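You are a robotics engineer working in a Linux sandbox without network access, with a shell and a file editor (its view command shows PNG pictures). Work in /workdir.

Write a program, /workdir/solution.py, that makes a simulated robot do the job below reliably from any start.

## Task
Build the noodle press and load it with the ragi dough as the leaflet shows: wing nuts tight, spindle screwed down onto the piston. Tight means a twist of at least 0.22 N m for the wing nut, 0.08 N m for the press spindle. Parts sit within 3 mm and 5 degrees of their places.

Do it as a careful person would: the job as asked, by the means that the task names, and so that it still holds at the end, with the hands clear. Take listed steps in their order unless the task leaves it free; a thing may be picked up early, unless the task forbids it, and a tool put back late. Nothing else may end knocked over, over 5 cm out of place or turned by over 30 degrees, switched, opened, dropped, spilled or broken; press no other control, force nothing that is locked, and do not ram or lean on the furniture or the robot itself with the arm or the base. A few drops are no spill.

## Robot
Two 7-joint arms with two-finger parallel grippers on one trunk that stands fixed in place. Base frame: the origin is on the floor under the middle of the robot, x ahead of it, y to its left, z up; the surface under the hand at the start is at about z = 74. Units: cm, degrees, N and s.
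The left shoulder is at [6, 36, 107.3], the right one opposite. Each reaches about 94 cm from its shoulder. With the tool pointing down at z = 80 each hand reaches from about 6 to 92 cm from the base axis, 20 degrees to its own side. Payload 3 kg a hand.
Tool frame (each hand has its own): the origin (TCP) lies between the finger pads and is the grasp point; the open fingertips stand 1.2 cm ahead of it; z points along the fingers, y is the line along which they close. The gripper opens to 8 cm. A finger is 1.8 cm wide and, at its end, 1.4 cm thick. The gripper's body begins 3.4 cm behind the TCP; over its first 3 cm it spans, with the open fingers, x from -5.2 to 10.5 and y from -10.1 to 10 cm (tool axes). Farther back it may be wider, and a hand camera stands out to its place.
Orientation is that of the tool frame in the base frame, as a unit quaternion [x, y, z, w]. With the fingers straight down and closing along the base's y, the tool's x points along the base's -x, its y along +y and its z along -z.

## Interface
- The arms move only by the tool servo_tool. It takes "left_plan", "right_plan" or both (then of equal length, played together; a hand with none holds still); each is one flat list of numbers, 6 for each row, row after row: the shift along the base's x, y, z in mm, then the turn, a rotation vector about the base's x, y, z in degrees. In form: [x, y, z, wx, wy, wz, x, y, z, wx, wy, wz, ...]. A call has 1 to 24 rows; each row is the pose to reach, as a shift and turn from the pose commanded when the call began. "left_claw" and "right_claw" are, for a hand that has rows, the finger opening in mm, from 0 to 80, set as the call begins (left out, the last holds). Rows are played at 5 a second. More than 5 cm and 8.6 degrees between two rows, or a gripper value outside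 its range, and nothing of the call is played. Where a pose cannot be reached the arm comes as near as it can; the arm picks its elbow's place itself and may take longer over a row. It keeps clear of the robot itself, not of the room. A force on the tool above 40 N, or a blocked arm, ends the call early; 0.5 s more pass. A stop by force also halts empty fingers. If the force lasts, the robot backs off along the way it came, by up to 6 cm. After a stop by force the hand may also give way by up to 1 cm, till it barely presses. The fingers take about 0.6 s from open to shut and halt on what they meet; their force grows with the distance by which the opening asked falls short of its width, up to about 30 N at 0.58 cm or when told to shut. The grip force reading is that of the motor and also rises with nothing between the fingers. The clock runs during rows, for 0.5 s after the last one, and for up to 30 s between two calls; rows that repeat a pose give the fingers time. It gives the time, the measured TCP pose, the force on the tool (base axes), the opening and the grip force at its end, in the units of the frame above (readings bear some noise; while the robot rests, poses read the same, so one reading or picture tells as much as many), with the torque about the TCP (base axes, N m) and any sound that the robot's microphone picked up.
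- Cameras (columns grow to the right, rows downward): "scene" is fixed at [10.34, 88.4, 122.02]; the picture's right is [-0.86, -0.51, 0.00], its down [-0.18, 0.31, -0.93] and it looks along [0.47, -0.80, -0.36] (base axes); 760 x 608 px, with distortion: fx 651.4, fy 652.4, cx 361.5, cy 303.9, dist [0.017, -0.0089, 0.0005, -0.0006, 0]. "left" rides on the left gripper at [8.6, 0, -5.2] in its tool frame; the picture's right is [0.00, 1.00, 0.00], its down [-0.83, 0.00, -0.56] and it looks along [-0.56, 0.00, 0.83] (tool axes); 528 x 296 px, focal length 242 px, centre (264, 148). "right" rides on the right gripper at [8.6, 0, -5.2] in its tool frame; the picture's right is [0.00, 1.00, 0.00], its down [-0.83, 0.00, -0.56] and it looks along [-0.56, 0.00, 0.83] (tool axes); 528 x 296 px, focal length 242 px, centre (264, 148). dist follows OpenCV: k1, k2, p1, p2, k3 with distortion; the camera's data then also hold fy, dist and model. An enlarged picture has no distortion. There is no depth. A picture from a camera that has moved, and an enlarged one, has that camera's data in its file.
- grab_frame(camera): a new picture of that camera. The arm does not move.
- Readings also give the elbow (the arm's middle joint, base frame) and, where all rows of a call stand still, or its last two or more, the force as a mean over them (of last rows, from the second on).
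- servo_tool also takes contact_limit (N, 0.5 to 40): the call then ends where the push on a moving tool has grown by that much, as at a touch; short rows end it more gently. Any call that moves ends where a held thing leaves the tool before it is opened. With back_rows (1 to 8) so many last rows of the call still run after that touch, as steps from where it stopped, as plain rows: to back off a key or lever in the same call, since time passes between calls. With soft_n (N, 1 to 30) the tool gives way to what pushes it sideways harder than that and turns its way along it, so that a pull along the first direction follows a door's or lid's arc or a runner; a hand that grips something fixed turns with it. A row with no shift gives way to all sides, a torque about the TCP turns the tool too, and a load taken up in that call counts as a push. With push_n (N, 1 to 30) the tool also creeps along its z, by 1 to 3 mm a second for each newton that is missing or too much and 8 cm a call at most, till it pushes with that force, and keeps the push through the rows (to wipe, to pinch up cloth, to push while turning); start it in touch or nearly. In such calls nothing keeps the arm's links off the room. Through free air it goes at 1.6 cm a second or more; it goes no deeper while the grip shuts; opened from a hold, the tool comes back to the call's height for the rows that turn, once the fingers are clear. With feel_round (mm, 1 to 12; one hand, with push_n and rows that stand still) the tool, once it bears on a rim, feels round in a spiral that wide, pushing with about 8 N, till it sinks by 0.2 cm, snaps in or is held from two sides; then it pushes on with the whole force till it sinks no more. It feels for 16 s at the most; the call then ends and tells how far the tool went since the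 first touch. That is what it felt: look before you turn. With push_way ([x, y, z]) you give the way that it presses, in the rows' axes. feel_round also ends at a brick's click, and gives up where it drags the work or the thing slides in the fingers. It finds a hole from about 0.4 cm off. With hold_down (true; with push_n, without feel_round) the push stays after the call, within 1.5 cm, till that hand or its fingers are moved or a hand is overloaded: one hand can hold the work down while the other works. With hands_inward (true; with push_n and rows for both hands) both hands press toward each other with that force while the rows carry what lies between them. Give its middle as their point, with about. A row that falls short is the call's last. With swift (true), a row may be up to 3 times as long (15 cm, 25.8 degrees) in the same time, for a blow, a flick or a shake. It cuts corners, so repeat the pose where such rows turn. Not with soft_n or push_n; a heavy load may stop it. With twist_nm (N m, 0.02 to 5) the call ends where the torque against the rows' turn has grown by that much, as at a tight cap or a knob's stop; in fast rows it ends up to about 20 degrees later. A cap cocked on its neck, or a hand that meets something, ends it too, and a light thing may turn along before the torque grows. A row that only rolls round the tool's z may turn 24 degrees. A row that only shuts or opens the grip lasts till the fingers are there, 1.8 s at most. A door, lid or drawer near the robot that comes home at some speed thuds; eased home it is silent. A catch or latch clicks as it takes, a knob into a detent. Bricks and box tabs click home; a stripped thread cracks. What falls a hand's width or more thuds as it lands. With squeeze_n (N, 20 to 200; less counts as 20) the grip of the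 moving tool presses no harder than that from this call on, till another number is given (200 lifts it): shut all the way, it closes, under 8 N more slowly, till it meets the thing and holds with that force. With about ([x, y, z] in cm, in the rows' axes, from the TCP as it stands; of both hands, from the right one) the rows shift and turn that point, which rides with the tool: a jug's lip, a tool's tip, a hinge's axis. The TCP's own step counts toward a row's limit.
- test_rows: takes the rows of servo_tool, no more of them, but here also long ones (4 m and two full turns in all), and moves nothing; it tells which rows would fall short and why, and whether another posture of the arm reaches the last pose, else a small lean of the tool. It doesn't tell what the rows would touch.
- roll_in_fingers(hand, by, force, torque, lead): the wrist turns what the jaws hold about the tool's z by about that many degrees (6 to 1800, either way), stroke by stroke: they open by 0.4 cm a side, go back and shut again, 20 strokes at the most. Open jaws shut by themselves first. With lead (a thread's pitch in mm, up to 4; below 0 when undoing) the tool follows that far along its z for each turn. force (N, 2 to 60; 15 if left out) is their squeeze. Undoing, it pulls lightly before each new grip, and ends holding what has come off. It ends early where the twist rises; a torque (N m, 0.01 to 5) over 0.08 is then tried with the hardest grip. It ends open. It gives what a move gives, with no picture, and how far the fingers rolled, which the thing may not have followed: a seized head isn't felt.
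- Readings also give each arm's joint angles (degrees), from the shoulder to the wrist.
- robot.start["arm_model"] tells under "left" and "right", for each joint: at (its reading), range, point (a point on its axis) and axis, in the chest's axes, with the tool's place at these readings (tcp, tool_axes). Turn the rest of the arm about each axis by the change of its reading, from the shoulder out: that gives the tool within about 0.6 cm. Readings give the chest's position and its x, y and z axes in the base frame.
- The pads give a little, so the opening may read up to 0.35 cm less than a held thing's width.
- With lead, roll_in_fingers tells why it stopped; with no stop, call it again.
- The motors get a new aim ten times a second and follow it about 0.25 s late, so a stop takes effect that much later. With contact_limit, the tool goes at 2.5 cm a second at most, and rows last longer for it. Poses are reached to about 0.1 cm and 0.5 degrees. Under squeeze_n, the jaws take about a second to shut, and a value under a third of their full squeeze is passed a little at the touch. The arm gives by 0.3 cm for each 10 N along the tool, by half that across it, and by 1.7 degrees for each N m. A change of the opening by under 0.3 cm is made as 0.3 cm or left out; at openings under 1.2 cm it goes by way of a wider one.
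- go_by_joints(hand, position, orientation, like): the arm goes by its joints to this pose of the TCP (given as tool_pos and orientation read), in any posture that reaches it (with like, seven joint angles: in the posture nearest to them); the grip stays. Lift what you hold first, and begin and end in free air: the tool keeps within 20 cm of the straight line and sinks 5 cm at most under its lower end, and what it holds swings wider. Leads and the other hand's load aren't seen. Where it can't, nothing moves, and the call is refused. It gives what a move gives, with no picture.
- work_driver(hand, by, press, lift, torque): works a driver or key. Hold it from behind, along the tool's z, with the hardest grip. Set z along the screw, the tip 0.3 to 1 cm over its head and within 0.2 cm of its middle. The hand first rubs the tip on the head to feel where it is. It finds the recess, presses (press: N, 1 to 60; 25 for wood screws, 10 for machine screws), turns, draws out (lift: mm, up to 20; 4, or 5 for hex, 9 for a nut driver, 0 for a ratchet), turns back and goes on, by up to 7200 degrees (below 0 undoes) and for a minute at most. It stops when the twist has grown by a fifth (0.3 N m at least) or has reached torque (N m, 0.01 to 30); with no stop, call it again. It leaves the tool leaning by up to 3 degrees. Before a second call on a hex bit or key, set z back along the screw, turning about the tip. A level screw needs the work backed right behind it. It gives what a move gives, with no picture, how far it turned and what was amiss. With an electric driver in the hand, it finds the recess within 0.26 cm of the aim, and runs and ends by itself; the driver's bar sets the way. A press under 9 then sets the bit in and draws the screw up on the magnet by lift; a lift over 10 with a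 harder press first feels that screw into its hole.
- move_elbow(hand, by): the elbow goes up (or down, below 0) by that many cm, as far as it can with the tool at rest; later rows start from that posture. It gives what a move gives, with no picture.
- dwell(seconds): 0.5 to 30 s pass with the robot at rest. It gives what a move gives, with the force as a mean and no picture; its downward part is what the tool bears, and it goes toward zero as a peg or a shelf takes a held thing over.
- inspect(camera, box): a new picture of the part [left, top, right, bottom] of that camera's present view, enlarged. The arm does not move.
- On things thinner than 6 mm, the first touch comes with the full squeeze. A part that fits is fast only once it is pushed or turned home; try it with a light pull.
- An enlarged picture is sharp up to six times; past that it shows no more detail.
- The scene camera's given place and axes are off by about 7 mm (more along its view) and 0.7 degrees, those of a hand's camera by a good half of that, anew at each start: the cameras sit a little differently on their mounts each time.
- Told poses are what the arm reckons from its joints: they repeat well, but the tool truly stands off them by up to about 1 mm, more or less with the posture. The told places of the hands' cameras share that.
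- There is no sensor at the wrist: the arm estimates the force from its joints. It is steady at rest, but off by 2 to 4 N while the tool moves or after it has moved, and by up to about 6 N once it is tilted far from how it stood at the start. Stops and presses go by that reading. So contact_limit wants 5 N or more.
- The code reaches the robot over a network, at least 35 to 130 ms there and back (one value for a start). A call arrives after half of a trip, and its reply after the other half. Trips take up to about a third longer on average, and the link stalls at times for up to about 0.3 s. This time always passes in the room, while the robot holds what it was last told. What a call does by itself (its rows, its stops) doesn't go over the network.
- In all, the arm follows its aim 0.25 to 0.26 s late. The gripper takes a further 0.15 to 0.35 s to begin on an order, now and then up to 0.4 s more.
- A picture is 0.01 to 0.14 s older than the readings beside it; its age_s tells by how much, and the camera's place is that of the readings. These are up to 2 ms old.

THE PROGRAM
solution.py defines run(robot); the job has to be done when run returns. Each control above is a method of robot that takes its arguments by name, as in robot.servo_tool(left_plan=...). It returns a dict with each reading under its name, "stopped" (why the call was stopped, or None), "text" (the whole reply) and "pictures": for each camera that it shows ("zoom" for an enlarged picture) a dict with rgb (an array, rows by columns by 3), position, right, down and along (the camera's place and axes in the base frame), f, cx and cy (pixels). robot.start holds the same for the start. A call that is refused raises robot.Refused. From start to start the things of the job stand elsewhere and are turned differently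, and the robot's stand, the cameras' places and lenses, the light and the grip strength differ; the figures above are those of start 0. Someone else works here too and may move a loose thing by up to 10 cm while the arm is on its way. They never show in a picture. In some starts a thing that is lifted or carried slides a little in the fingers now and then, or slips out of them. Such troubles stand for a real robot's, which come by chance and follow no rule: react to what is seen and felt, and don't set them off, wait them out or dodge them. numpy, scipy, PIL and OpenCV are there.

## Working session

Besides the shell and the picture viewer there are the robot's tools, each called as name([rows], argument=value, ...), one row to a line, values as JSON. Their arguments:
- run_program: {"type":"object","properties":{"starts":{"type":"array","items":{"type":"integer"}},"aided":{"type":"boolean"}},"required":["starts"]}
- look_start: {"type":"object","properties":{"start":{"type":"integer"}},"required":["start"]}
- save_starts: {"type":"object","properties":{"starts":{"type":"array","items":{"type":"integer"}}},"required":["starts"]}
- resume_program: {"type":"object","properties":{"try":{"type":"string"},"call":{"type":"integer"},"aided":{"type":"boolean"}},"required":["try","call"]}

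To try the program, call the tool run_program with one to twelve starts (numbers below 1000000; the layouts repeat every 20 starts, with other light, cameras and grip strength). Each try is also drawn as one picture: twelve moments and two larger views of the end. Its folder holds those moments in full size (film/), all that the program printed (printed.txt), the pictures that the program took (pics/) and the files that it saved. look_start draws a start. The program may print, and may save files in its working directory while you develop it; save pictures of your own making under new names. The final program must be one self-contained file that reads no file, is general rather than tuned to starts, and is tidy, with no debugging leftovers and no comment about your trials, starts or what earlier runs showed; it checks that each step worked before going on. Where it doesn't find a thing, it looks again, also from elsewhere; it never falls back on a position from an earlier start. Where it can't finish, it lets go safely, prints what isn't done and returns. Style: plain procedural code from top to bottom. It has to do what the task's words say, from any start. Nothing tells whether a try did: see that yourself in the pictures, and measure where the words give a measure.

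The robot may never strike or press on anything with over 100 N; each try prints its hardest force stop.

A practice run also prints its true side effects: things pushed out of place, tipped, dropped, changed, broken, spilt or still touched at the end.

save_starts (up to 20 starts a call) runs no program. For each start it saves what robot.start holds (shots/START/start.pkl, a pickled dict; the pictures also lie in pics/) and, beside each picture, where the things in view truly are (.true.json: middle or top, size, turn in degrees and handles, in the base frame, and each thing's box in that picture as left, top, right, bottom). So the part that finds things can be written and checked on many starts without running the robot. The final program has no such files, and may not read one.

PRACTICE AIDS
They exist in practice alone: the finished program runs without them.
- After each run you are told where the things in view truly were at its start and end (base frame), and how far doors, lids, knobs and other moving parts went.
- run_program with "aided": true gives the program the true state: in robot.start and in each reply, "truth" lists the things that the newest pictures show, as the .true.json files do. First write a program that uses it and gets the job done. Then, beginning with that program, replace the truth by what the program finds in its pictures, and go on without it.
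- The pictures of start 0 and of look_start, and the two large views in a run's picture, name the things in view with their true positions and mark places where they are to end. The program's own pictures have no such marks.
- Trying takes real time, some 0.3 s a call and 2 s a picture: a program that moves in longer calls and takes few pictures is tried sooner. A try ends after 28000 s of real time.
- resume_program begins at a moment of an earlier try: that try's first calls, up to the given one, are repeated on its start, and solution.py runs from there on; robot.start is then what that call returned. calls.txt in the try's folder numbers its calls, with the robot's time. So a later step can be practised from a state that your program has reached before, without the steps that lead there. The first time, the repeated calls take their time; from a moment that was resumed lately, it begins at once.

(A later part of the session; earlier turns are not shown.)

```bash
cd /workdir && cat src/c_fit.py src/d_find.py
```

```text
# ---------------------------------------------------------------- fitting shapes to pictures

TINT = 1.0


def prepared(raw, hand):
    """A picture with its camera's told pose and a smoothed, logarithmic copy to look for edges in."""
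    told = shift(*raw["position"])
    told[:3, :3] = Rotation.from_matrix(np.array([raw["right"], raw["down"], raw["along"]]).T).as_matrix()
    smooth = cv2.GaussianBlur(np.log(raw["rgb"].astype(np.float32) + 25), (0, 0), 1.0)
    smooth += TINT * (smooth - smooth.mean(2, keepdims=True))
    grain = float(np.median(np.linalg.norm(smooth[:, 2:] - smooth[:, :-2], axis=2))) / 2
    return {"hand": hand, "told": told, "rgb": raw["rgb"], "smooth": smooth, "faint": max(0.008, 3 * grain),
            "f": raw["f"], "centre": np.array([raw["cx"], raw["cy"]]), "blockers": []}


def camera(picture):
    return picture["told"] @ state["mount"][picture["hand"]]


def project(picture, points):
    """The pixels and depths of points."""
    local = apply(inverse(camera(picture)), points)
    depth = np.maximum(local[..., 2:], 0.5)
    return picture["centre"] + picture["f"] * local[..., :2] / depth, depth[..., 0]


def in_frame(picture, pixels, border=3):
    height, width = picture["rgb"].shape[:2]
    return ((pixels > border) & (pixels < [width - border, height - border])).all(-1)


def sample(image, pixels):
    pixels = (pixels - 0.5).astype(np.float32)
    return cv2.remap(image, pixels[..., 0], pixels[..., 1], cv2.INTER_LINEAR, borderMode=cv2.BORDER_REPLICATE)


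def hidden(form, pose, eye, points, shrink):
    """Which of the points a shape hides from the eye."""
    eye, points = apply(inverse(pose), eye), apply(inverse(pose), points)
    rays = unit(points - eye)
    offset = form["middle"] - eye
    near = np.flatnonzero(offset @ offset - (rays @ offset) ** 2 < (form["radius"] + 0.3) ** 2)
    result = np.zeros(len(points), bool)
    for solid in form["solids"] if len(near) else ():
        planes = solid["planes"]
        start = planes[:, :3] @ eye + planes[:, 3] + shrink
        end = points[near] @ planes[:, :3].T + planes[:, 3] + shrink
        crossing = start / np.where(np.abs(start - end) < 1e-9, 1e-9, start - end)
        enters = np.where(start > 0, np.where(end > 0, 2.0, crossing), 0.0).max(1)
        leaves = np.where((start <= 0) & (end > 0), crossing, 1.0).min(1)
        result[near[enters < leaves]] = True
    return result


def outline_of(form, eye):
    """The edge points of a shape that show from an eye, given in the shape's own frame."""
    edges = form["edges"]
    toward = eye - edges[:, :3]
    first, second = (edges[:, 6:9] * toward).sum(1) > 0, (edges[:, 9:12] * toward).sum(1) > 0
    edges = edges[(first != second) | (first & second & (edges[:, 12] > 0))]
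    return edges[~hidden(form, np.eye(4), eye, edges[:, :3], 0.025)]


def visible_edges(picture, form, pose, blockers=()):
    """The edge points of a shape that a picture can show, and their directions, in the base frame."""
    eye = camera(picture)[:3, 3]
    edges = outline_of(form, apply(inverse(pose), eye))
    points, directions = apply(pose, edges[:, :3]), edges[:, 3:6] @ pose[:3, :3].T
    keep = in_frame(picture, project(picture, points)[0])
    for other, other_pose in [*picture["blockers"], *blockers]:
        if keep.any():
            keep[keep] = ~hidden(other, other_pose, eye, points[keep], 0.025)
    return points[keep], directions[keep]


def edge_normals(picture, points, directions):
    pixels, depth = project(picture, points)
    along = unit(project(picture, points + 0.01 * directions)[0] - pixels)
    return pixels, depth, along, np.c_[-along[:, 1], along[:, 0]]


def match_edges(picture, points, directions, reach):
    """Looks across each expected edge for a real one, no farther than reach.

    Gives for each point the way across the edge in space, how far the real edge lies that way,
    whether there is one, and the size of a pixel there.
    """
    pixels, depth, along, across = edge_normals(picture, points, directions)
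    pixel = depth / picture["f"]
    span = max(2.5, reach / np.median(pixel))
    steps = np.arange(-span - 1, span + 1.01, 0.5)
    lines = pixels[:, None] + across[:, None] * steps[:, None]
    before, middle, after = (sample(picture["smooth"], lines + k * along[:, None]) for k in (-1.5, 0, 1.5))
    profile = (before + middle + after) / 3
    slope = np.linalg.norm(profile[:, 2:] - profile[:, :-2], axis=2)
    drift = np.linalg.norm(after - before, axis=2)[:, 2:-2] / 3
    strength, steps = slope[:, 1:-1], steps[2:-2]
    peaks = (strength >= slope[:, 2:]) & (strength > slope[:, :-2]) & (strength > picture["faint"])
    peaks &= drift < 0.5 * strength
    merit = np.where(peaks, np.sqrt(np.minimum(strength, 0.1)) * np.exp(-(steps / span) ** 2), 0)
    best, rows = merit.argmax(1), np.arange(len(points))
    a, b, c = (slope[rows, best + k] for k in range(3))
    offset = steps[best] + np.clip(0.25 * (a - c) / np.minimum(a - 2 * b + c, -1e-9), -0.25, 0.25)
    ray = (pixels - picture["centre"]) / picture["f"]
    way = np.c_[across, -(across * ray).sum(1)] @ camera(picture)[:3, :3].T
    return way, offset * pixel, merit.max(1) > 0, pixel


def edge_equations(picture, form, pose, reach, blockers=()):
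    """Weighted equations way * movement = offset for the edge points of a shape in one picture."""
    points, directions = visible_edges(picture, form, pose, blockers)
    if len(points) < 8:
        return np.zeros((0, 3)), np.zeros((0, 3)), np.zeros(0), np.zeros(0), np.zeros(0, bool)
    way, offset, found, pixel = match_edges(picture, points, directions, reach)
    noise = 0.015 + 0.4 * pixel
    weight = found / (1 + (offset / np.maximum(0.4 * reach, noise)) ** 2) ** 2 / noise ** 2
    return points, way, offset, weight * min(1.0, 40 / len(points)), found & (np.abs(offset) < 0.04 + pixel)


def rigid_rows(points, way, frame):
    """How a small shift and turn (in degrees) of a frame moves points along their ways."""
    axes = frame[:3, :3]
    return np.c_[way @ axes, np.radians(np.cross(points - frame[:3, 3], way) @ axes)]


def moved(pose, frame, step):
    return frame @ shift(*step[:3]) @ turn(*step[3:]) @ inverse(frame) @ pose


def fit(pictures, form, guess, freedom, reach=0.4, frame=None, blockers=()):
    """Fits a shape to pictures. Gives its pose and the share of its edges that were matched.

    Freedom is how far the guess may be off along and about the axes of the frame.
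    """
    frame = shift(*guess[:3, 3]) if frame is None else frame
    prior = np.diag(1 / np.square(freedom))
    total, matched = np.zeros(6), []
    for share in (1, 1, 0.6, 0.6, 0.35, 0.2, 0.1):
        pose = moved(guess, frame, total)
        normal, pull, matched = prior.copy(), -prior @ total, []
        for picture in pictures:
            points, way, offset, weight, good = edge_equations(picture, form, pose, reach * share, blockers)
            rows = rigid_rows(points, way, frame @ shift(*total[:3]))
            normal += rows.T @ (rows * weight[:, None])
            pull += rows.T @ (offset * weight)
            matched.extend(good)
        if len(matched) < 20:
            return guess, 0.0
        total += np.linalg.solve(normal, pull)
    return moved(guess, frame, total), float(np.mean(matched))


def share_of(result):
    return result[1]


def best_shift(pictures, form, pose, shifts, step):
    """Tries a shape at these shifts of a pose. Gives the best pose and the contrast across its edges there."""
    contrast, count = np.zeros(len(shifts)), np.zeros(len(shifts))
    for picture in pictures:
        edges = outline_of(form, apply(inverse(pose), camera(picture)[:3, 3]))
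        edges = edges[::1 + len(edges) // 200]
        points = apply(pose, edges[:, :3])
        _, depth, _, across = edge_normals(picture, points, edges[:, 3:6] @ pose[:3, :3].T)
        pixels = project(picture, points + shifts[:, None])[0]
        width = max(1.0, 0.7 * step * picture["f"] / float(np.median(depth)))
        smooth = cv2.GaussianBlur(picture["smooth"], (0, 0), 0.5 * width)
        change = np.linalg.norm(sample(smooth, pixels + width * across) - sample(smooth, pixels - width * across), axis=2)
        shown = in_frame(picture, pixels)
        contrast += (shown * change / (change + 0.1)).sum(1)
        count += shown.sum(1)
    score = contrast / (count + 0.2 * count.max() + 1)
    return shift(*shifts[score.argmax()]) @ pose, float(score.max())


def slid(pictures, form, pose, reach):
    """The pose, shifted level by up to reach to where the pictures' edges match the shape's best."""
    line = np.linspace(-reach, reach, 25)
    return best_shift(pictures, form, pose, np.array([(x, y, 0) for x in line for y in line]), reach / 12)[0]


def calibrate(hand, sightings):
    """Finds how a hand's camera sits on its mount, from (picture, fitted pose) pairs of the press base.

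    Each picture may be off by a small shift of its own, as the arm's posture errs. Gives the base's pose.
    """
    count = 12 + 3 * len(sightings)
    prior = np.diag(1 / np.square([0.6, 0.6, 0.6, 0.4, 0.4, 0.4, 2, 2, 0.1, 0.05, 0.05, 10] + [0.04] * (count - 12)))
    first = sightings[0][1]
    frame = shift(first[0, 3], first[1, 3], state["table"])
    guess = frame @ turn(z=heading(first[:3, 0]))
    matches = [edge_equations(picture, SHAPES["base"], pose, 0.05) for picture, pose in sightings]
    total = np.zeros(count)
    for _ in range(4):
        mount = shift(*total[:3]) @ turn(*total[3:6])
        normal, pull = prior.copy(), -prior @ total
        for i, ((picture, pose), (points, way, offset, weight, _)) in enumerate(zip(sightings, matches)):
            own = slice(12 + 3 * i, 15 + 3 * i)
            base = shift(*total[own]) @ moved(guess, frame, total[6:12])
            base = base @ turn(z=120 * round(rotation_vector(inverse(base) @ pose)[2] / 120))
            expected = apply(camera(picture) @ inverse(picture["told"] @ mount) @ base @ inverse(pose), points)
            rows = np.zeros((len(points), count))
            rows[:, :6] = -rigid_rows(points, way, camera(picture))
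            rows[:, 6:12] = rigid_rows(points, way, frame)
            rows[:, own] = way
            normal += rows.T @ (rows * weight[:, None])
            pull += rows.T @ ((offset - (way * (expected - points)).sum(1)) * weight)
        total += np.linalg.solve(normal, pull)
    state["mount"][hand] = shift(*total[:3]) @ turn(*total[3:6])
    return moved(guess, frame, total[6:12])


# ---------------------------------------------------------------- finding things on the table

def lying(radius, length):
    return shift(z=radius) @ turn(y=90) @ shift(z=-length / 2)


# The ways in which each thing can rest: its pose over a point of the table, the height of its
# plainest edges, and the turn after which it looks the same again (0 if it is round).
RESTS = {
    "leaflet": [(np.eye(4), 0.3, 360)],
    "base": [(np.eye(4), 1.4, 120)],
    "cradle": [(shift(z=1.4), 2.2, 120), (np.eye(4), PLATE, 120)],
    "head plate": [(np.eye(4), PLATE, 120)],
    "dish": [(np.eye(4), 2.37, 0)],
    "spindle": [(shift(z=0.8), SPINDLE_BAR + 0.8, 180)],
    "barrel": [(np.eye(4), 6.0, 0)],
    "dough": [(shift(z=0.4), 3.3, 0)],
    "piston": [(np.eye(4), 0.9, 0)],
    "die": [(np.eye(4), 1.2, 0)],
    "leg": [(np.eye(4), LEG, 0), (lying(1.15, LEG), 1.15, 180)],
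    "sleeve": [(np.eye(4), SLEEVE, 0), (lying(0.9, SLEEVE), 0.9, 180)],
    "wing nut": [(lying(0.86, 2.2) @ turn(z=90), 1.0, 360), (np.eye(4), 1.3, 180)],
}
WORK_AREA = (15, 100, -55, 85)
COUNTS = {"leg": 3, "sleeve": 3, "wing nut": 3}
COLOURS = {"leaflet": "pale", "base": "green", "cradle": "brass", "head plate": "brass", "dish": "steel",
           "spindle": "brown", "barrel": "brass", "dough": "brown", "piston": "brass", "die": "steel",
           "leg": "black", "sleeve": "steel", "wing nut": "steel"}


def colour_of(picture, form, pose):
    """Warmth, greenness and lightness just inside a shape's edges, against the picture as a whole."""
    edges = outline_of(form, apply(inverse(pose), camera(picture)[:3, 3]))
    edges = edges[(edges[:, 6:9] != edges[:, 9:12]).any(1)]
    pixels = project(picture, apply(pose, edges[:, :3] - 0.12 * (edges[:, 6:9] + edges[:, 9:12])))[0]
    pixels = pixels[in_frame(picture, pixels)]
    if len(pixels) < 5:
        return np.zeros(3)
    inside = sample(picture["smooth"], pixels[None])[0]
    around = picture["smooth"][::8, ::8].reshape(-1, 3)
    around = around[np.ptp(around, axis=1) <= max(0.5, np.percentile(np.ptp(around, axis=1), 10))]
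    mix = np.array([[1, 0, -1], [-1, 1, 0], [1, 1, 1]]).T / [1 + TINT, 1 + TINT, 3]
    return np.median(inside @ mix, axis=0) - np.median(around @ mix, axis=0)


def has_colour(picture, kind, pose):
    warm, green, light = colour_of(picture, SHAPES[kind], pose)
    return {"green": green > 0.06, "brass": warm > 0.5, "brown": 0.15 < warm < 0.8 and green < -0.08,
            "black": light < -0.25 and abs(warm) < 0.3, "pale": light > 0.1 and warm < 0.5,
            "steel": warm < 0.4 and abs(green) < 0.15 and light > -0.3}[COLOURS[kind]]


def edge_map(picture, height, area, cell):
    """The edge directions of a picture laid onto a level plane, as doubled angles."""
    xs, ys = np.arange(area[0], area[1], cell), np.arange(area[2], area[3], cell)
    pixels = project(picture, np.stack(np.broadcast_arrays(xs[:, None], ys[None], height), -1))[0]
    flat = cv2.GaussianBlur(sample(picture["smooth"], pixels), (0, 0), 0.8)
    dx, dy = cv2.Sobel(flat, -1, 0, 1) / 8, cv2.Sobel(flat, -1, 1, 0) / 8
    cosine, sine = (dx * dx - dy * dy).sum(2), 2 * (dx * dy).sum(2)
    power = np.hypot(cosine, sine) + 1e-9
    scale = in_frame(picture, pixels) / (power + 0.03 * np.sqrt(power))
    return (cosine * scale).astype(np.float32), (sine * scale).astype(np.float32)


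def stencil(form, pose, level, cell):
    """The doubled angles of a shape's edges near one height, as seen from straight above."""
    edges = outline_of(form, apply(inverse(pose), [0, 0, 200.0]))
    points, directions = apply(pose, edges[:, :3]), edges[:, 3:6] @ pose[:3, :3].T
    keep = (np.abs(points[:, 2] - level) < 0.95) & (np.abs(directions[:, 2]) < 0.7)
    cells = np.round(points[keep, :2] / cell).astype(int)
    angles = 2 * np.arctan2(directions[keep, 0], -directions[keep, 1])
    half = np.abs(cells).max()
    layers = np.zeros((2, 2 * half + 1, 2 * half + 1), np.float32)
    for layer, values in zip(layers, (np.cos(angles), np.sin(angles))):
        np.add.at(layer, tuple((cells + half).T), values / len(cells))
    return layers


def covered_area(picture, height, limits):
    eye = camera(picture)
    size = np.array(picture["rgb"].shape[1::-1])
    rays = np.c_[(np.array([[0, 0], [0, 1], [1, 0], [1, 1]]) * size - picture["centre"]) / picture["f"], np.ones(4)]
    rays = rays @ eye[:3, :3].T
    corners = eye[:3, 3] + rays * ((height - eye[2, 3]) / np.minimum(rays[:, 2], -0.2))[:, None]
    low, high = np.maximum(corners.min(0)[:2], limits[::2]), np.minimum(corners.max(0)[:2], limits[1::2])
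    return low[0], high[0], low[1], high[1]


def candidates(picture, kind, rest, limits):
    """Poses at which a thing's plainest edges would explain edges of the picture, with their scores."""
    resting, level, period = rest
    form = SHAPES[kind]
    cell = 0.12 if form["radius"] < 4.5 else 0.2 if form["radius"] < 20 else 0.35
    area = covered_area(picture, state["table"] + level, limits)
    if min(area[1] - area[0], area[3] - area[2]) < 2:
        return []
    maps = edge_map(picture, state["table"] + level, area, cell)
    yaws = np.arange(0, period, 100 * cell / form["radius"] * 1.8) if period and kind != "base" else [0.0]
    if kind == "leaflet":
        yaws = np.arange(-30, 30.1, 1.5)
    best, best_yaw = np.full(maps[0].shape, -1.0), np.zeros(maps[0].shape)
    for yaw in yaws:
        layers = stencil(form, turn(z=yaw) @ resting, level, cell)
        score = sum(cv2.filter2D(a, -1, b, borderType=cv2.BORDER_CONSTANT) for a, b in zip(maps, layers))
        best_yaw[score > best] = yaw
        best = np.maximum(best, score)
    window = np.ones((2 * int(1.0 / cell) + 1,) * 2, np.uint8)
    peaks = np.argwhere((best >= cv2.dilate(best, window)) & (best > 0.18))
    found = []
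    for i, j in sorted(peaks, key=lambda peak: -best[tuple(peak)])[:12]:
        pose = shift(area[0] + i * cell, area[2] + j * cell, state["table"]) @ turn(z=best_yaw[i, j]) @ resting
        if has_colour(picture, kind, pose):
            found.append((float(best[i, j]), pose))
    return found


def showing(pictures, kind, pose):
    """The pictures in which a thing at this pose would show."""
    if kind == "leaflet":
        return [p for p in pictures if len(visible_edges(p, SHAPES[kind], pose)[0]) > 15]
    return [p for p in pictures if in_frame(p, project(p, apply(pose, SHAPES[kind]["middle"]))[0])]


def solids_of(things):
    return [(SHAPES[thing["kind"]], thing["pose"]) for thing in things]


def refined(pictures, kind, pose, others, reach=0.5):
    """Fits a thing that rests on the table. Gives its pose and the share of its edges that were matched."""
    form, blockers = SHAPES[kind], solids_of(others)
    if kind == "leaflet":
        return fit(pictures, form, pose, [2, 2, 0.05, 0.05, 0.5, 5], 2 * reach, pose, blockers)
    frame = shift(*apply(pose, form["middle"])) @ turn(z=heading(pose[:3, 2]))
    if kind == "wing nut" and lean(pose) > 45:
        return fit(pictures, form, pose, [1, 1, 0.1, 8, 1, 15], reach, frame, blockers)
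    if kind == "spindle":
        blockers.append((SHAPES["block"], shift(z=-0.8) @ pose))
    rise = 0.3 if kind in ("dough", "spindle") else 0.1
    return fit(pictures, form, pose, [1, 1, rise, 0.2, 0.2, 15], reach, frame, blockers)


def overlaps(kind, pose, others):
    """Whether a thing at this pose would stand in the place of another one."""
    points = apply(pose, np.vstack([SHAPES[kind]["edges"][::5, :3], SHAPES[kind]["middle"]]))
    for form, other in solids_of(others):
        local = apply(inverse(other), points)
        if np.linalg.norm(local - form["middle"], axis=1).min() < form["radius"]:
            if min(gap_to(solid, local).min() for solid in form["solids"]) < -0.25:
                return True
    return False


def find(pictures, kind, others, limits=WORK_AREA, rests=None):
    """Everything in the pictures that could be of this kind, as (share of matched edges, pose), the best first."""
    seen = sorted(((score, number, pose) for number, rest in enumerate(rests or RESTS[kind]) for picture in pictures
                   for score, pose in candidates(picture, kind, rest, limits)), key=lambda item: -item[0])
    tried, results = [], []
    for _, number, pose in seen:
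        if len(tried) >= 6 + 4 * COUNTS.get(kind, 1):
            break
        if any(number == n and distance(pose, p) < 1.0 for n, p in tried) or overlaps(kind, pose, others):
            continue
        views = showing(pictures, kind, pose)
        middle = apply(pose, [SHAPES[kind]["middle"]])
        if all(any(hidden(form, other, camera(p)[:3, 3], middle, 0)[0] for form, other in solids_of(others)) for p in views):
            continue
        tried.append((number, pose))
        if kind == "leaflet":
            pose = best_shift(views, SHAPES[kind], pose, np.arange(-30, 30, 0.4)[:, None] * pose[:3, 1], 0.6)[0]
        pose, share = refined(showing(pictures, kind, pose), kind, pose, others)
        if not overlaps(kind, pose, others):
            results.append((share, pose))
    distinct = []
    for share, pose in sorted(results, key=lambda item: -item[0]):
        if not overlaps(kind, pose, [{"kind": kind, "pose": other} for _, other in distinct]):
            distinct.append((share, pose))
    return distinct
```

```bash
cd /workdir && cat src/e_move.py src/f_survey.py
```

```text
# ---------------------------------------------------------------- moving and looking

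SHOULDERS = {"left": np.array([6, 36, 107.3]), "right": np.array([6, -36, 107.3])}
SIDE = {"left": 1, "right": -1}
CAMERA = shift(8.6, 0, -5.2) @ turn(y=-34.26) @ turn(z=90)
TRAVEL = 22.0


def command(name, **arguments):
    reply = getattr(state["robot"], name)(**arguments)
    state["reading"] = {**state["reading"], **reply}
    return reply


def tool(hand):
    pose = shift(*state["reading"][hand + "_tool_pos"])
    pose[:3, :3] = Rotation.from_quat(state["reading"][hand + "_orientation"]).as_matrix()
    return pose


def gap(hand):
    return state["reading"][hand + "_finger_gap"]


def force(hand):
    return np.array(state["reading"][hand + "_ft_force"])


def differs(a, b, length, angle):
    return np.linalg.norm(a[:3, 3] - b[:3, 3]) > length or np.linalg.norm(rotation_vector(inverse(a) @ b)) > angle


def aim(hand):
    """The pose that the arm was last sent to, from which rows count."""
    sent = state["aim"].get(hand)
    return tool(hand) if sent is None or differs(sent, tool(hand), 0.5, 2.5) else sent


def nearest_on(poses, pose):
    """The pose on the way through some poses that comes nearest to a given one."""
    way = [shift(*(b - a)[:3, 3] * t) @ a @ turn(*rotation_vector(inverse(a) @ b) * t)
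           for a, b in zip(poses, poses[1:]) for t in np.linspace(0, 1, 21)]
    return min(way, key=lambda other: np.linalg.norm((other - pose)[:3] * [10, 10, 10, 1]))


def plan_of(hand, poses):
    start = aim(hand)
    rows = [np.r_[10 * (pose[:3, 3] - start[:3, 3]), rotation_vector(pose @ inverse(start))] for pose in poses]
    return {hand + "_plan": [round(float(value), 3) for value in np.ravel(rows)]}


def play(hand, poses, opening=None, **options):
    """Sends a hand through poses in one call. Gives why it was stopped, or None."""
    start = aim(hand)
    if opening is not None:
        options[hand + "_claw"] = float(np.clip(10 * opening, 0, 80))
    stopped = command("servo_tool", **plan_of(hand, poses), **options).get("stopped")
    state["aim"][hand] = nearest_on([start, *poses], tool(hand)) if stopped else poses[-1]
    if stopped and "row's line" not in stopped:
        state["aim"][hand] = None
    return stopped


def wrist_turn(hand, pose):
    """How far the last joint stands from the middle of its range, roughly, with the tool at this pose."""
    return wrap(heading(pose[:3, 1]) - 90 - heading(pose[:3, 3] - SHOULDERS[hand]) + 45 * SIDE[hand])


def path(hand, start, end, step=4.0, angle=7.5, least=1):
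    """Poses along a straight line, turning the way round that the wrist allows."""
    swing = heading(end[:3, 3] - SHOULDERS[hand]) - heading(start[:3, 3] - SHOULDERS[hand])
    yaw = wrist_turn(hand, end) - wrist_turn(hand, start) + swing
    rest = rotation_vector(inverse(start) @ turn(z=-yaw) @ end)
    offset = end[:3, 3] - start[:3, 3]
    count = int(np.ceil(max(least, np.linalg.norm(offset) / step, np.hypot(yaw, np.linalg.norm(rest)) / angle)))
    spin = shift(*-start[:3, 3]) @ start
    return [shift(*(start[:3, 3] + offset * t)) @ turn(z=yaw * t) @ spin @ turn(*(rest * t))
            for t in np.arange(1, count + 1) / count]


def path_through(hand, targets, step, angle=7.5):
    poses = [aim(hand)]
    for target in targets:
        poses += path(hand, poses[-1], target, step, angle)
    return poses[1:]


def move(hand, *targets, step=4.0, opening=None, **options):
    """Moves a hand along straight lines through the targets. Gives why it was stopped, or None."""
    poses = path_through(hand, [*targets, targets[-1]], step)
    for begin in range(0, len(poses), 22):
        rows = poses[begin:begin + 22]
        if differs(aim(hand), rows[0], 4.8, 8.4):
            rows[:1] = path(hand, aim(hand), rows[0], step=4.5, angle=8.2)
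        stopped = play(hand, rows, opening, **options) if len(rows) <= 24 else "out of reach"
        if stopped:
            return stopped
    return "out of reach" if differs(tool(hand), targets[-1], 0.8, 4) else None


def raised(pose, height):
    """The pose, moved straight up to at least this height over the table."""
    return shift(z=max(0.0, state["table"] + height - pose[2, 3])) @ pose


def clear_height(pose, points, margin, floor):
    """The height over the table at which the tool has these points of its own clear above all that is near them."""
    cloud, points = state["cloud"], apply(pose, points)
    middle = (points.min(0) + points.max(0))[:2] / 2
    near = np.linalg.norm(cloud[:, :2] - middle, axis=1) < np.linalg.norm(points[:, :2] - middle, axis=1).max() + margin
    return (cloud[near, 2] - state["table"] + 1.7).max(initial=floor) + pose[2, 3] - points[:, 2].min()


def way_round(hand, start, end, radius):
    """Level places from one pose to another that keep a load of this radius over bare table where they can."""
    ends = np.array([start[:2, 3], end[:2, 3]])
    low, high = np.minimum(state["room"][0], ends.min(0)) - 4, np.maximum(state["room"][1], ends.max(0)) + 4
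    grid = np.stack(np.meshgrid(*(np.arange(a, b + 2, 2.0) for a, b in zip(low, high)), indexing="ij"), -1)
    reach = np.linalg.norm(grid - SHOULDERS[hand][:2], axis=2)
    toll = (np.clip(radius + 3 - cKDTree(state["cloud"][:, :2]).query(grid)[0], 0, 4)
            + 3 * np.clip(radius + 12 - np.linalg.norm(grid - the("base")["pose"][:2, 3], axis=2), 0, None)
            + 5 * np.maximum(0, np.maximum(state["room"][0] - grid, grid - state["room"][1]).max(2))
            + 20 * np.maximum(0, np.maximum(29 - reach, reach - 73)))
    cell, goal = (tuple(np.round((point - low) / 2).astype(int)) for point in ends)
    steps = 2 * np.hypot(*np.mgrid[-1:2, -1:2])
    total = np.full(toll.shape, np.inf)
    total[goal] = 0
    for _ in range(2 * sum(toll.shape)):
        total = np.minimum(total, grey_erosion(total, structure=-steps, mode="constant", cval=np.inf) + toll)
    total, places = np.pad(total, 1, constant_values=np.inf), [ends[0]]
    while cell != goal:
        around = total[cell[0]:cell[0] + 3, cell[1]:cell[1] + 3] + np.where(steps, steps, np.inf)
        cell = tuple(np.add(cell, np.unravel_index(around.argmin(), (3, 3))) - 1)
        places.append(grid[cell])
    return uniform_filter1d(np.array([*places, ends[1]]), 3, axis=0, mode="nearest")


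def take_over(hand):
    """Makes this the working hand, with the other one out of its way."""
    if state["working"] != hand:
        park(HANDS[hand == "left"])
        state["working"] = hand


def travel(hand, target, opening=None, load=None):
    """Goes up, across and down to a pose. A load is carried low and round other things. Gives why it stopped, or None."""
    take_over(hand)
    state["cloud"] = cloud_of([thing for thing in state["things"] if thing is not state["held"]])
    start, tips = aim(hand), np.vstack([solid["corners"] for solid in fingers(gap(hand))])
    poses = [start, *path(hand, start, target)]
    if load is not None:
        places = way_round(hand, start, target, np.linalg.norm(apply(start, load)[:, :2] - start[:2, 3], axis=1).max())
        poses = [start, *path(hand, start, target, least=len(places))]
        along = [np.interp(np.linspace(0, 1, len(poses)), np.linspace(0, 1, len(places)), line) for line in places.T]
        poses = [shift(*(place - pose[:2, 3])) @ pose for place, pose in zip(np.transpose(along), poses)]
    below, floor = (tips, 9.5) if load is None else (np.vstack([tips, load]), 2.6)
    heights = [max(clear_height(pose, below, 2, floor), clear_height(pose, HAND_CORNERS, 1 + lean(pose) / 5, floor))
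               for pose in poses] if state["things"] else [TRAVEL + 8] * len(poses)
    heights = maximum_filter1d(heights, 3 if load is not None else 2 * len(poses))
    poses = [shift(z=state["table"] + height - pose[2, 3]) @ pose if load is not None else raised(pose, height)
             for pose, height in zip(poses, heights)]
    stopped = move(hand, *poses, step=4.2 if load is None else 3.0, opening=opening)
    if not stopped and state["reading"][hand + "_elbow"][2] < arm_joints(hand, aim(hand))[1][2] - 2:
        trace('elbow',state["reading"][hand + "_elbow"],arm_joints(hand, aim(hand))[1]) #D
        command("move_elbow", hand=hand, by=15)
    return move(hand, target, step=3.0) if stopped in (None, "out of reach") else stopped


def park(hand):
    move(hand, raised(aim(hand), TRAVEL + 8), pointing_down((34, 52 * SIDE[hand], state["table"] + 40), 0))


def set_fingers(hand, opening, **options):
    return play(hand, [aim(hand)] * 3, opening, **options)


def photograph(hand, point=None, size=None):
    """A picture from a hand's camera: all of its view, or enlarged to this size round a point."""
    if point is None:
        raw = command("grab_frame", camera=hand)["pictures"][hand]
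    else:
        lens = state["lens"][hand]
        local = apply(inverse(tool(hand) @ CAMERA @ state["mount"][hand]), point)
        whole = np.array(lens["rgb"].shape[1::-1])
        half = whole / 2 * np.clip(size * lens["f"] / max(local[2], 1) / whole[1], 1 / 6, 1)
        middle = np.clip([lens["cx"], lens["cy"]] + lens["f"] * local[:2] / max(local[2], 1), half, whole - half)
        corners = [int(round(value)) for value in (*(middle - half), *(middle + half))]
        raw = command("inspect", camera=hand, box=corners)["pictures"]["zoom"]
    picture = prepared(raw, hand)
    picture["blockers"] = [({"solids": fingers(gap(hand), 0.15), "middle": np.zeros(3), "radius": 9}, tool(hand))]
    return picture


def viewpoint(point, away, yaw, slant):
    """The tool pose from which its camera looks at a point from this far away, slanted from the vertical."""
    pose = pointing_down((0, 0, 0), yaw, 34.26 - slant) @ CAMERA
    return shift(*(np.asarray(point) - pose[:3, 3] - away * pose[:3, 2])) @ pose @ inverse(CAMERA)


# ---------------------------------------------------------------- keeping clear

def arm_joints(hand, pose):
    """Where the wrist and the elbow will be, roughly, with the tool at this pose."""
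    shoulder, back = SHOULDERS[hand], pose[:3, 3] - 20.7 * pose[:3, 2]
    wrist = back
    for _ in range(2):
        line = wrist - shoulder
        length = np.linalg.norm(line)
        along = (length ** 2 + 32.7 ** 2 - 39.3 ** 2) / (2 * length)
        elbow = shoulder + along * unit(line) + np.sqrt(max(0, 32.7 ** 2 - along ** 2)) * unit(np.cross(line, np.cross([0, 0, 1], line)))
        wrist = back + 8.8 * unit(np.cross(pose[:3, 2], np.cross(elbow - back, pose[:3, 2])))
    return wrist, elbow


def reachable(hand, pose, margin=2.0):
    wrist = arm_joints(hand, pose)[0]
    if any(hand == other and not differs(pose, far, 3, 25) for other, far in state["beyond"]):
        return False
    return 21 < np.linalg.norm(wrist - SHOULDERS[hand]) < 72 - margin and abs(wrist_turn(hand, pose)) < 140


def confirmed(hand, *poses):
    """Asks the robot whether a hand gets to these poses in turn, from above. One that it doesn't is remembered."""
    take_over(hand)
    targets = [raised(aim(hand), 12)]
    for pose in poses:
        targets += [raised(pose, 12), pose, raised(pose, 12)]
        if "fall short" in command("test_rows", **plan_of(hand, path_through(hand, targets, 200, 90)))["text"]:
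            state["beyond"].append((hand, pose))
            return False
    return True


def gap_to_line(points, a, b):
    part = np.clip((points - a) @ (b - a) / ((b - a) @ (b - a) + 1e-9), 0, 1)
    return np.linalg.norm(points - a - part[:, None] * (b - a), axis=1)


def cloud_of(things):
    return np.vstack([np.zeros((0, 3)), *(apply(thing["pose"], CLOUDS[thing["kind"]]) for thing in things)])


def clearance(hand, pose, solids, cloud):
    """The least distance, up to 2 cm, of a hand and forearm from the table and from a cloud of points.

    It counts the way straight down to the pose as well. The fingers may come close to the table.
    """
    least = min(2.0, *(apply(pose, solid["corners"])[:, 2].min() - state["table"] + 0.3 for solid in HAND_BODY))
    wrist, elbow = arm_joints(hand, pose)
    bulge = wrist - 8.5 * SIDE[hand] * unit(np.cross(pose[:3, 2], elbow - wrist))
    least = min(least, min(wrist[2], bulge[2]) - 7 - state["table"])
    if least < 0.15:
        return float(least)
    high = cloud[cloud[:, 2] > min(wrist[2], bulge[2]) - 12]
    head = pose[:3, 3] - 24 * pose[:3, 2]
    for ends in ((wrist, bulge), (wrist, head), (wrist, elbow), (bulge, elbow)) if len(high) else ():
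        least = min(least, gap_to_line(high, *ends).min() - 5.5 - lean(pose) / 15)
    near = cloud[np.linalg.norm(cloud[:, :2] - (pose[:3, 3] - 8 * pose[:3, 2])[:2], axis=1) < 14 + 0.2 * lean(pose)]
    for rise in (0, 1.5, 3, 5, 8):
        local = apply(inverse(shift(z=rise) @ pose), near[near[:, 2] > pose[2, 3] + rise - 4])
        for solid in solids:
            inside = ((local > solid["corners"].min(0) - least) & (local < solid["corners"].max(0) + least)).all(1)
            if inside.any():
                least = min(least, gap_to(solid, local[inside]).min())
        if least < 0:
            break
    return float(least)


# ---------------------------------------------------------------- getting to know the table

HOLDERS = {"cradle": "pad", "dough": "saucer", "spindle": "block"}


def survey(offset=0.0):
    """Pictures of the whole table from above, by both hands."""
    pictures = []
    rows = [(32, 3), (37, 14), (41, 25), (42, 37)]
    for hand, ys in (("right", (0, -28)), ("left", (56, 28))):
        for y in ys:
            for x, slant in rows:
                eye = np.array([x, y + offset, state["table"] + 47])
                pose = viewpoint(eye, 0, 0, slant)
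                travel(hand, pose, opening=8)
                pictures.append(photograph(hand, apply(pose @ CAMERA, [0, 0, 47]), 29))
            rows.reverse()
    return pictures


def sight_base(picture, guess, reach, swing):
    """Fits the base to one picture: its disc first, then its rods, turned by up to swing from the guess."""
    starts = [slid([picture], DISC, shift(z=rise) @ guess, reach) for rise in (-1, -0.5, 0, 0.5, 1)]
    pose = max((fit([picture], DISC, start, [1, 1, 1, 0.1, 0.1, 0.01], 0.4) for start in starts), key=share_of)[0]
    nudges = np.array([(x, y, 0) for x in (-0.12, 0, 0.12) for y in (-0.12, 0, 0.12)])
    turned = [best_shift([picture], POSTS, pose @ turn(z=yaw), nudges, 0.15) for yaw in np.arange(-swing, swing, 1.5)]
    pose = max(turned, key=share_of)[0]
    return max((fit([picture], SHAPES["base"], pose, [1, 1, 1, 0.5, 0.5, 5], reach) for reach in (0.3, 0.7)), key=share_of)


def calibrate_hand(hand, base):
    """Looks at the base from several sides to learn how the hand's camera sits. Gives the base's pose."""
    middle = base[:3, 3] + [0, 0, 8.5]
    ahead = heading(middle - SHOULDERS[hand])
    pictures = []
    for yaw, slant in ((0, 34), (-55, 42), (55, 42), (90, 25), (-90, 25), (0, 8), (0, 50)):
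        poses = [viewpoint(middle, away, ahead + yaw, slant) for away in (31, 35, 40)]
        poses = [pose for pose in poses if reachable(hand, pose, 2) and pose[2, 3] > state["table"] + 22]
        if poses:
            travel(hand, poses[0])
            pictures.append(photograph(hand, middle, 25))
    fits = [sight_base(picture, base, 1.8, 60) for picture in pictures]
    for _ in range(2):
        good = [(picture, pose) for picture, (pose, share) in zip(pictures, fits)
                if share > max(0.6, max(map(share_of, fits)) - 0.12)]
        if not good:
            return None
        base = calibrate(hand, good)
        fits = [fit([picture], SHAPES["base"], base, [0.3, 0.3, 0.3, 0.2, 0.2, 1], 0.3) for picture in pictures]
    trace('calib',hand,len(good),len(pictures),' | '.join(str(np.r_[(inverse(base)@p)[:3,3],q]) for p,q in fits)) #D
    return base


def take_stock(pictures):
    """Adds to the known things what is still missing and shows in the pictures."""
    for kind, rests in RESTS.items():
        missing = COUNTS.get(kind, 1) - sum(thing["kind"] == kind for thing in state["things"])
        for share, pose in find(pictures, kind, state["things"], rests=rests[:1])[:missing] if missing else ():
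            trace(kind,desc(pose),'%.2f'%share) #D
            if share > 0.45:
                state["things"].append({"kind": kind, "pose": pose, "missed": []})
                if kind in HOLDERS:
                    state["things"].append({"kind": HOLDERS[kind], "pose": shift(*pose[:2, 3], state["table"])})


def set_up(robot):
    state.update(robot=robot, reading=robot.start, lens=robot.start["pictures"], table=74.0, things=[], aim={}, beyond=[],
                 working=None, held=None, mount={hand: np.eye(4) for hand in HANDS})


def get_to_know():
    pictures = survey()
    base = max((item for picture in pictures for item in candidates(picture, "base", RESTS["base"][0], WORK_AREA)),
               key=lambda item: item[0])[1]
    for hand in ("right", "left"):
        base = calibrate_hand(hand, base)
        trace(hand,'mount',desc(state['mount'][hand]),'base',desc(base)) #D
    state["things"].append({"kind": "base", "pose": base, "place": np.eye(4)})
    take_stock(pictures)
    places = np.array([thing["pose"][:2, 3] for thing in state["things"]])
    state["room"] = places.min(0) + 2, places.max(0) - 2
```

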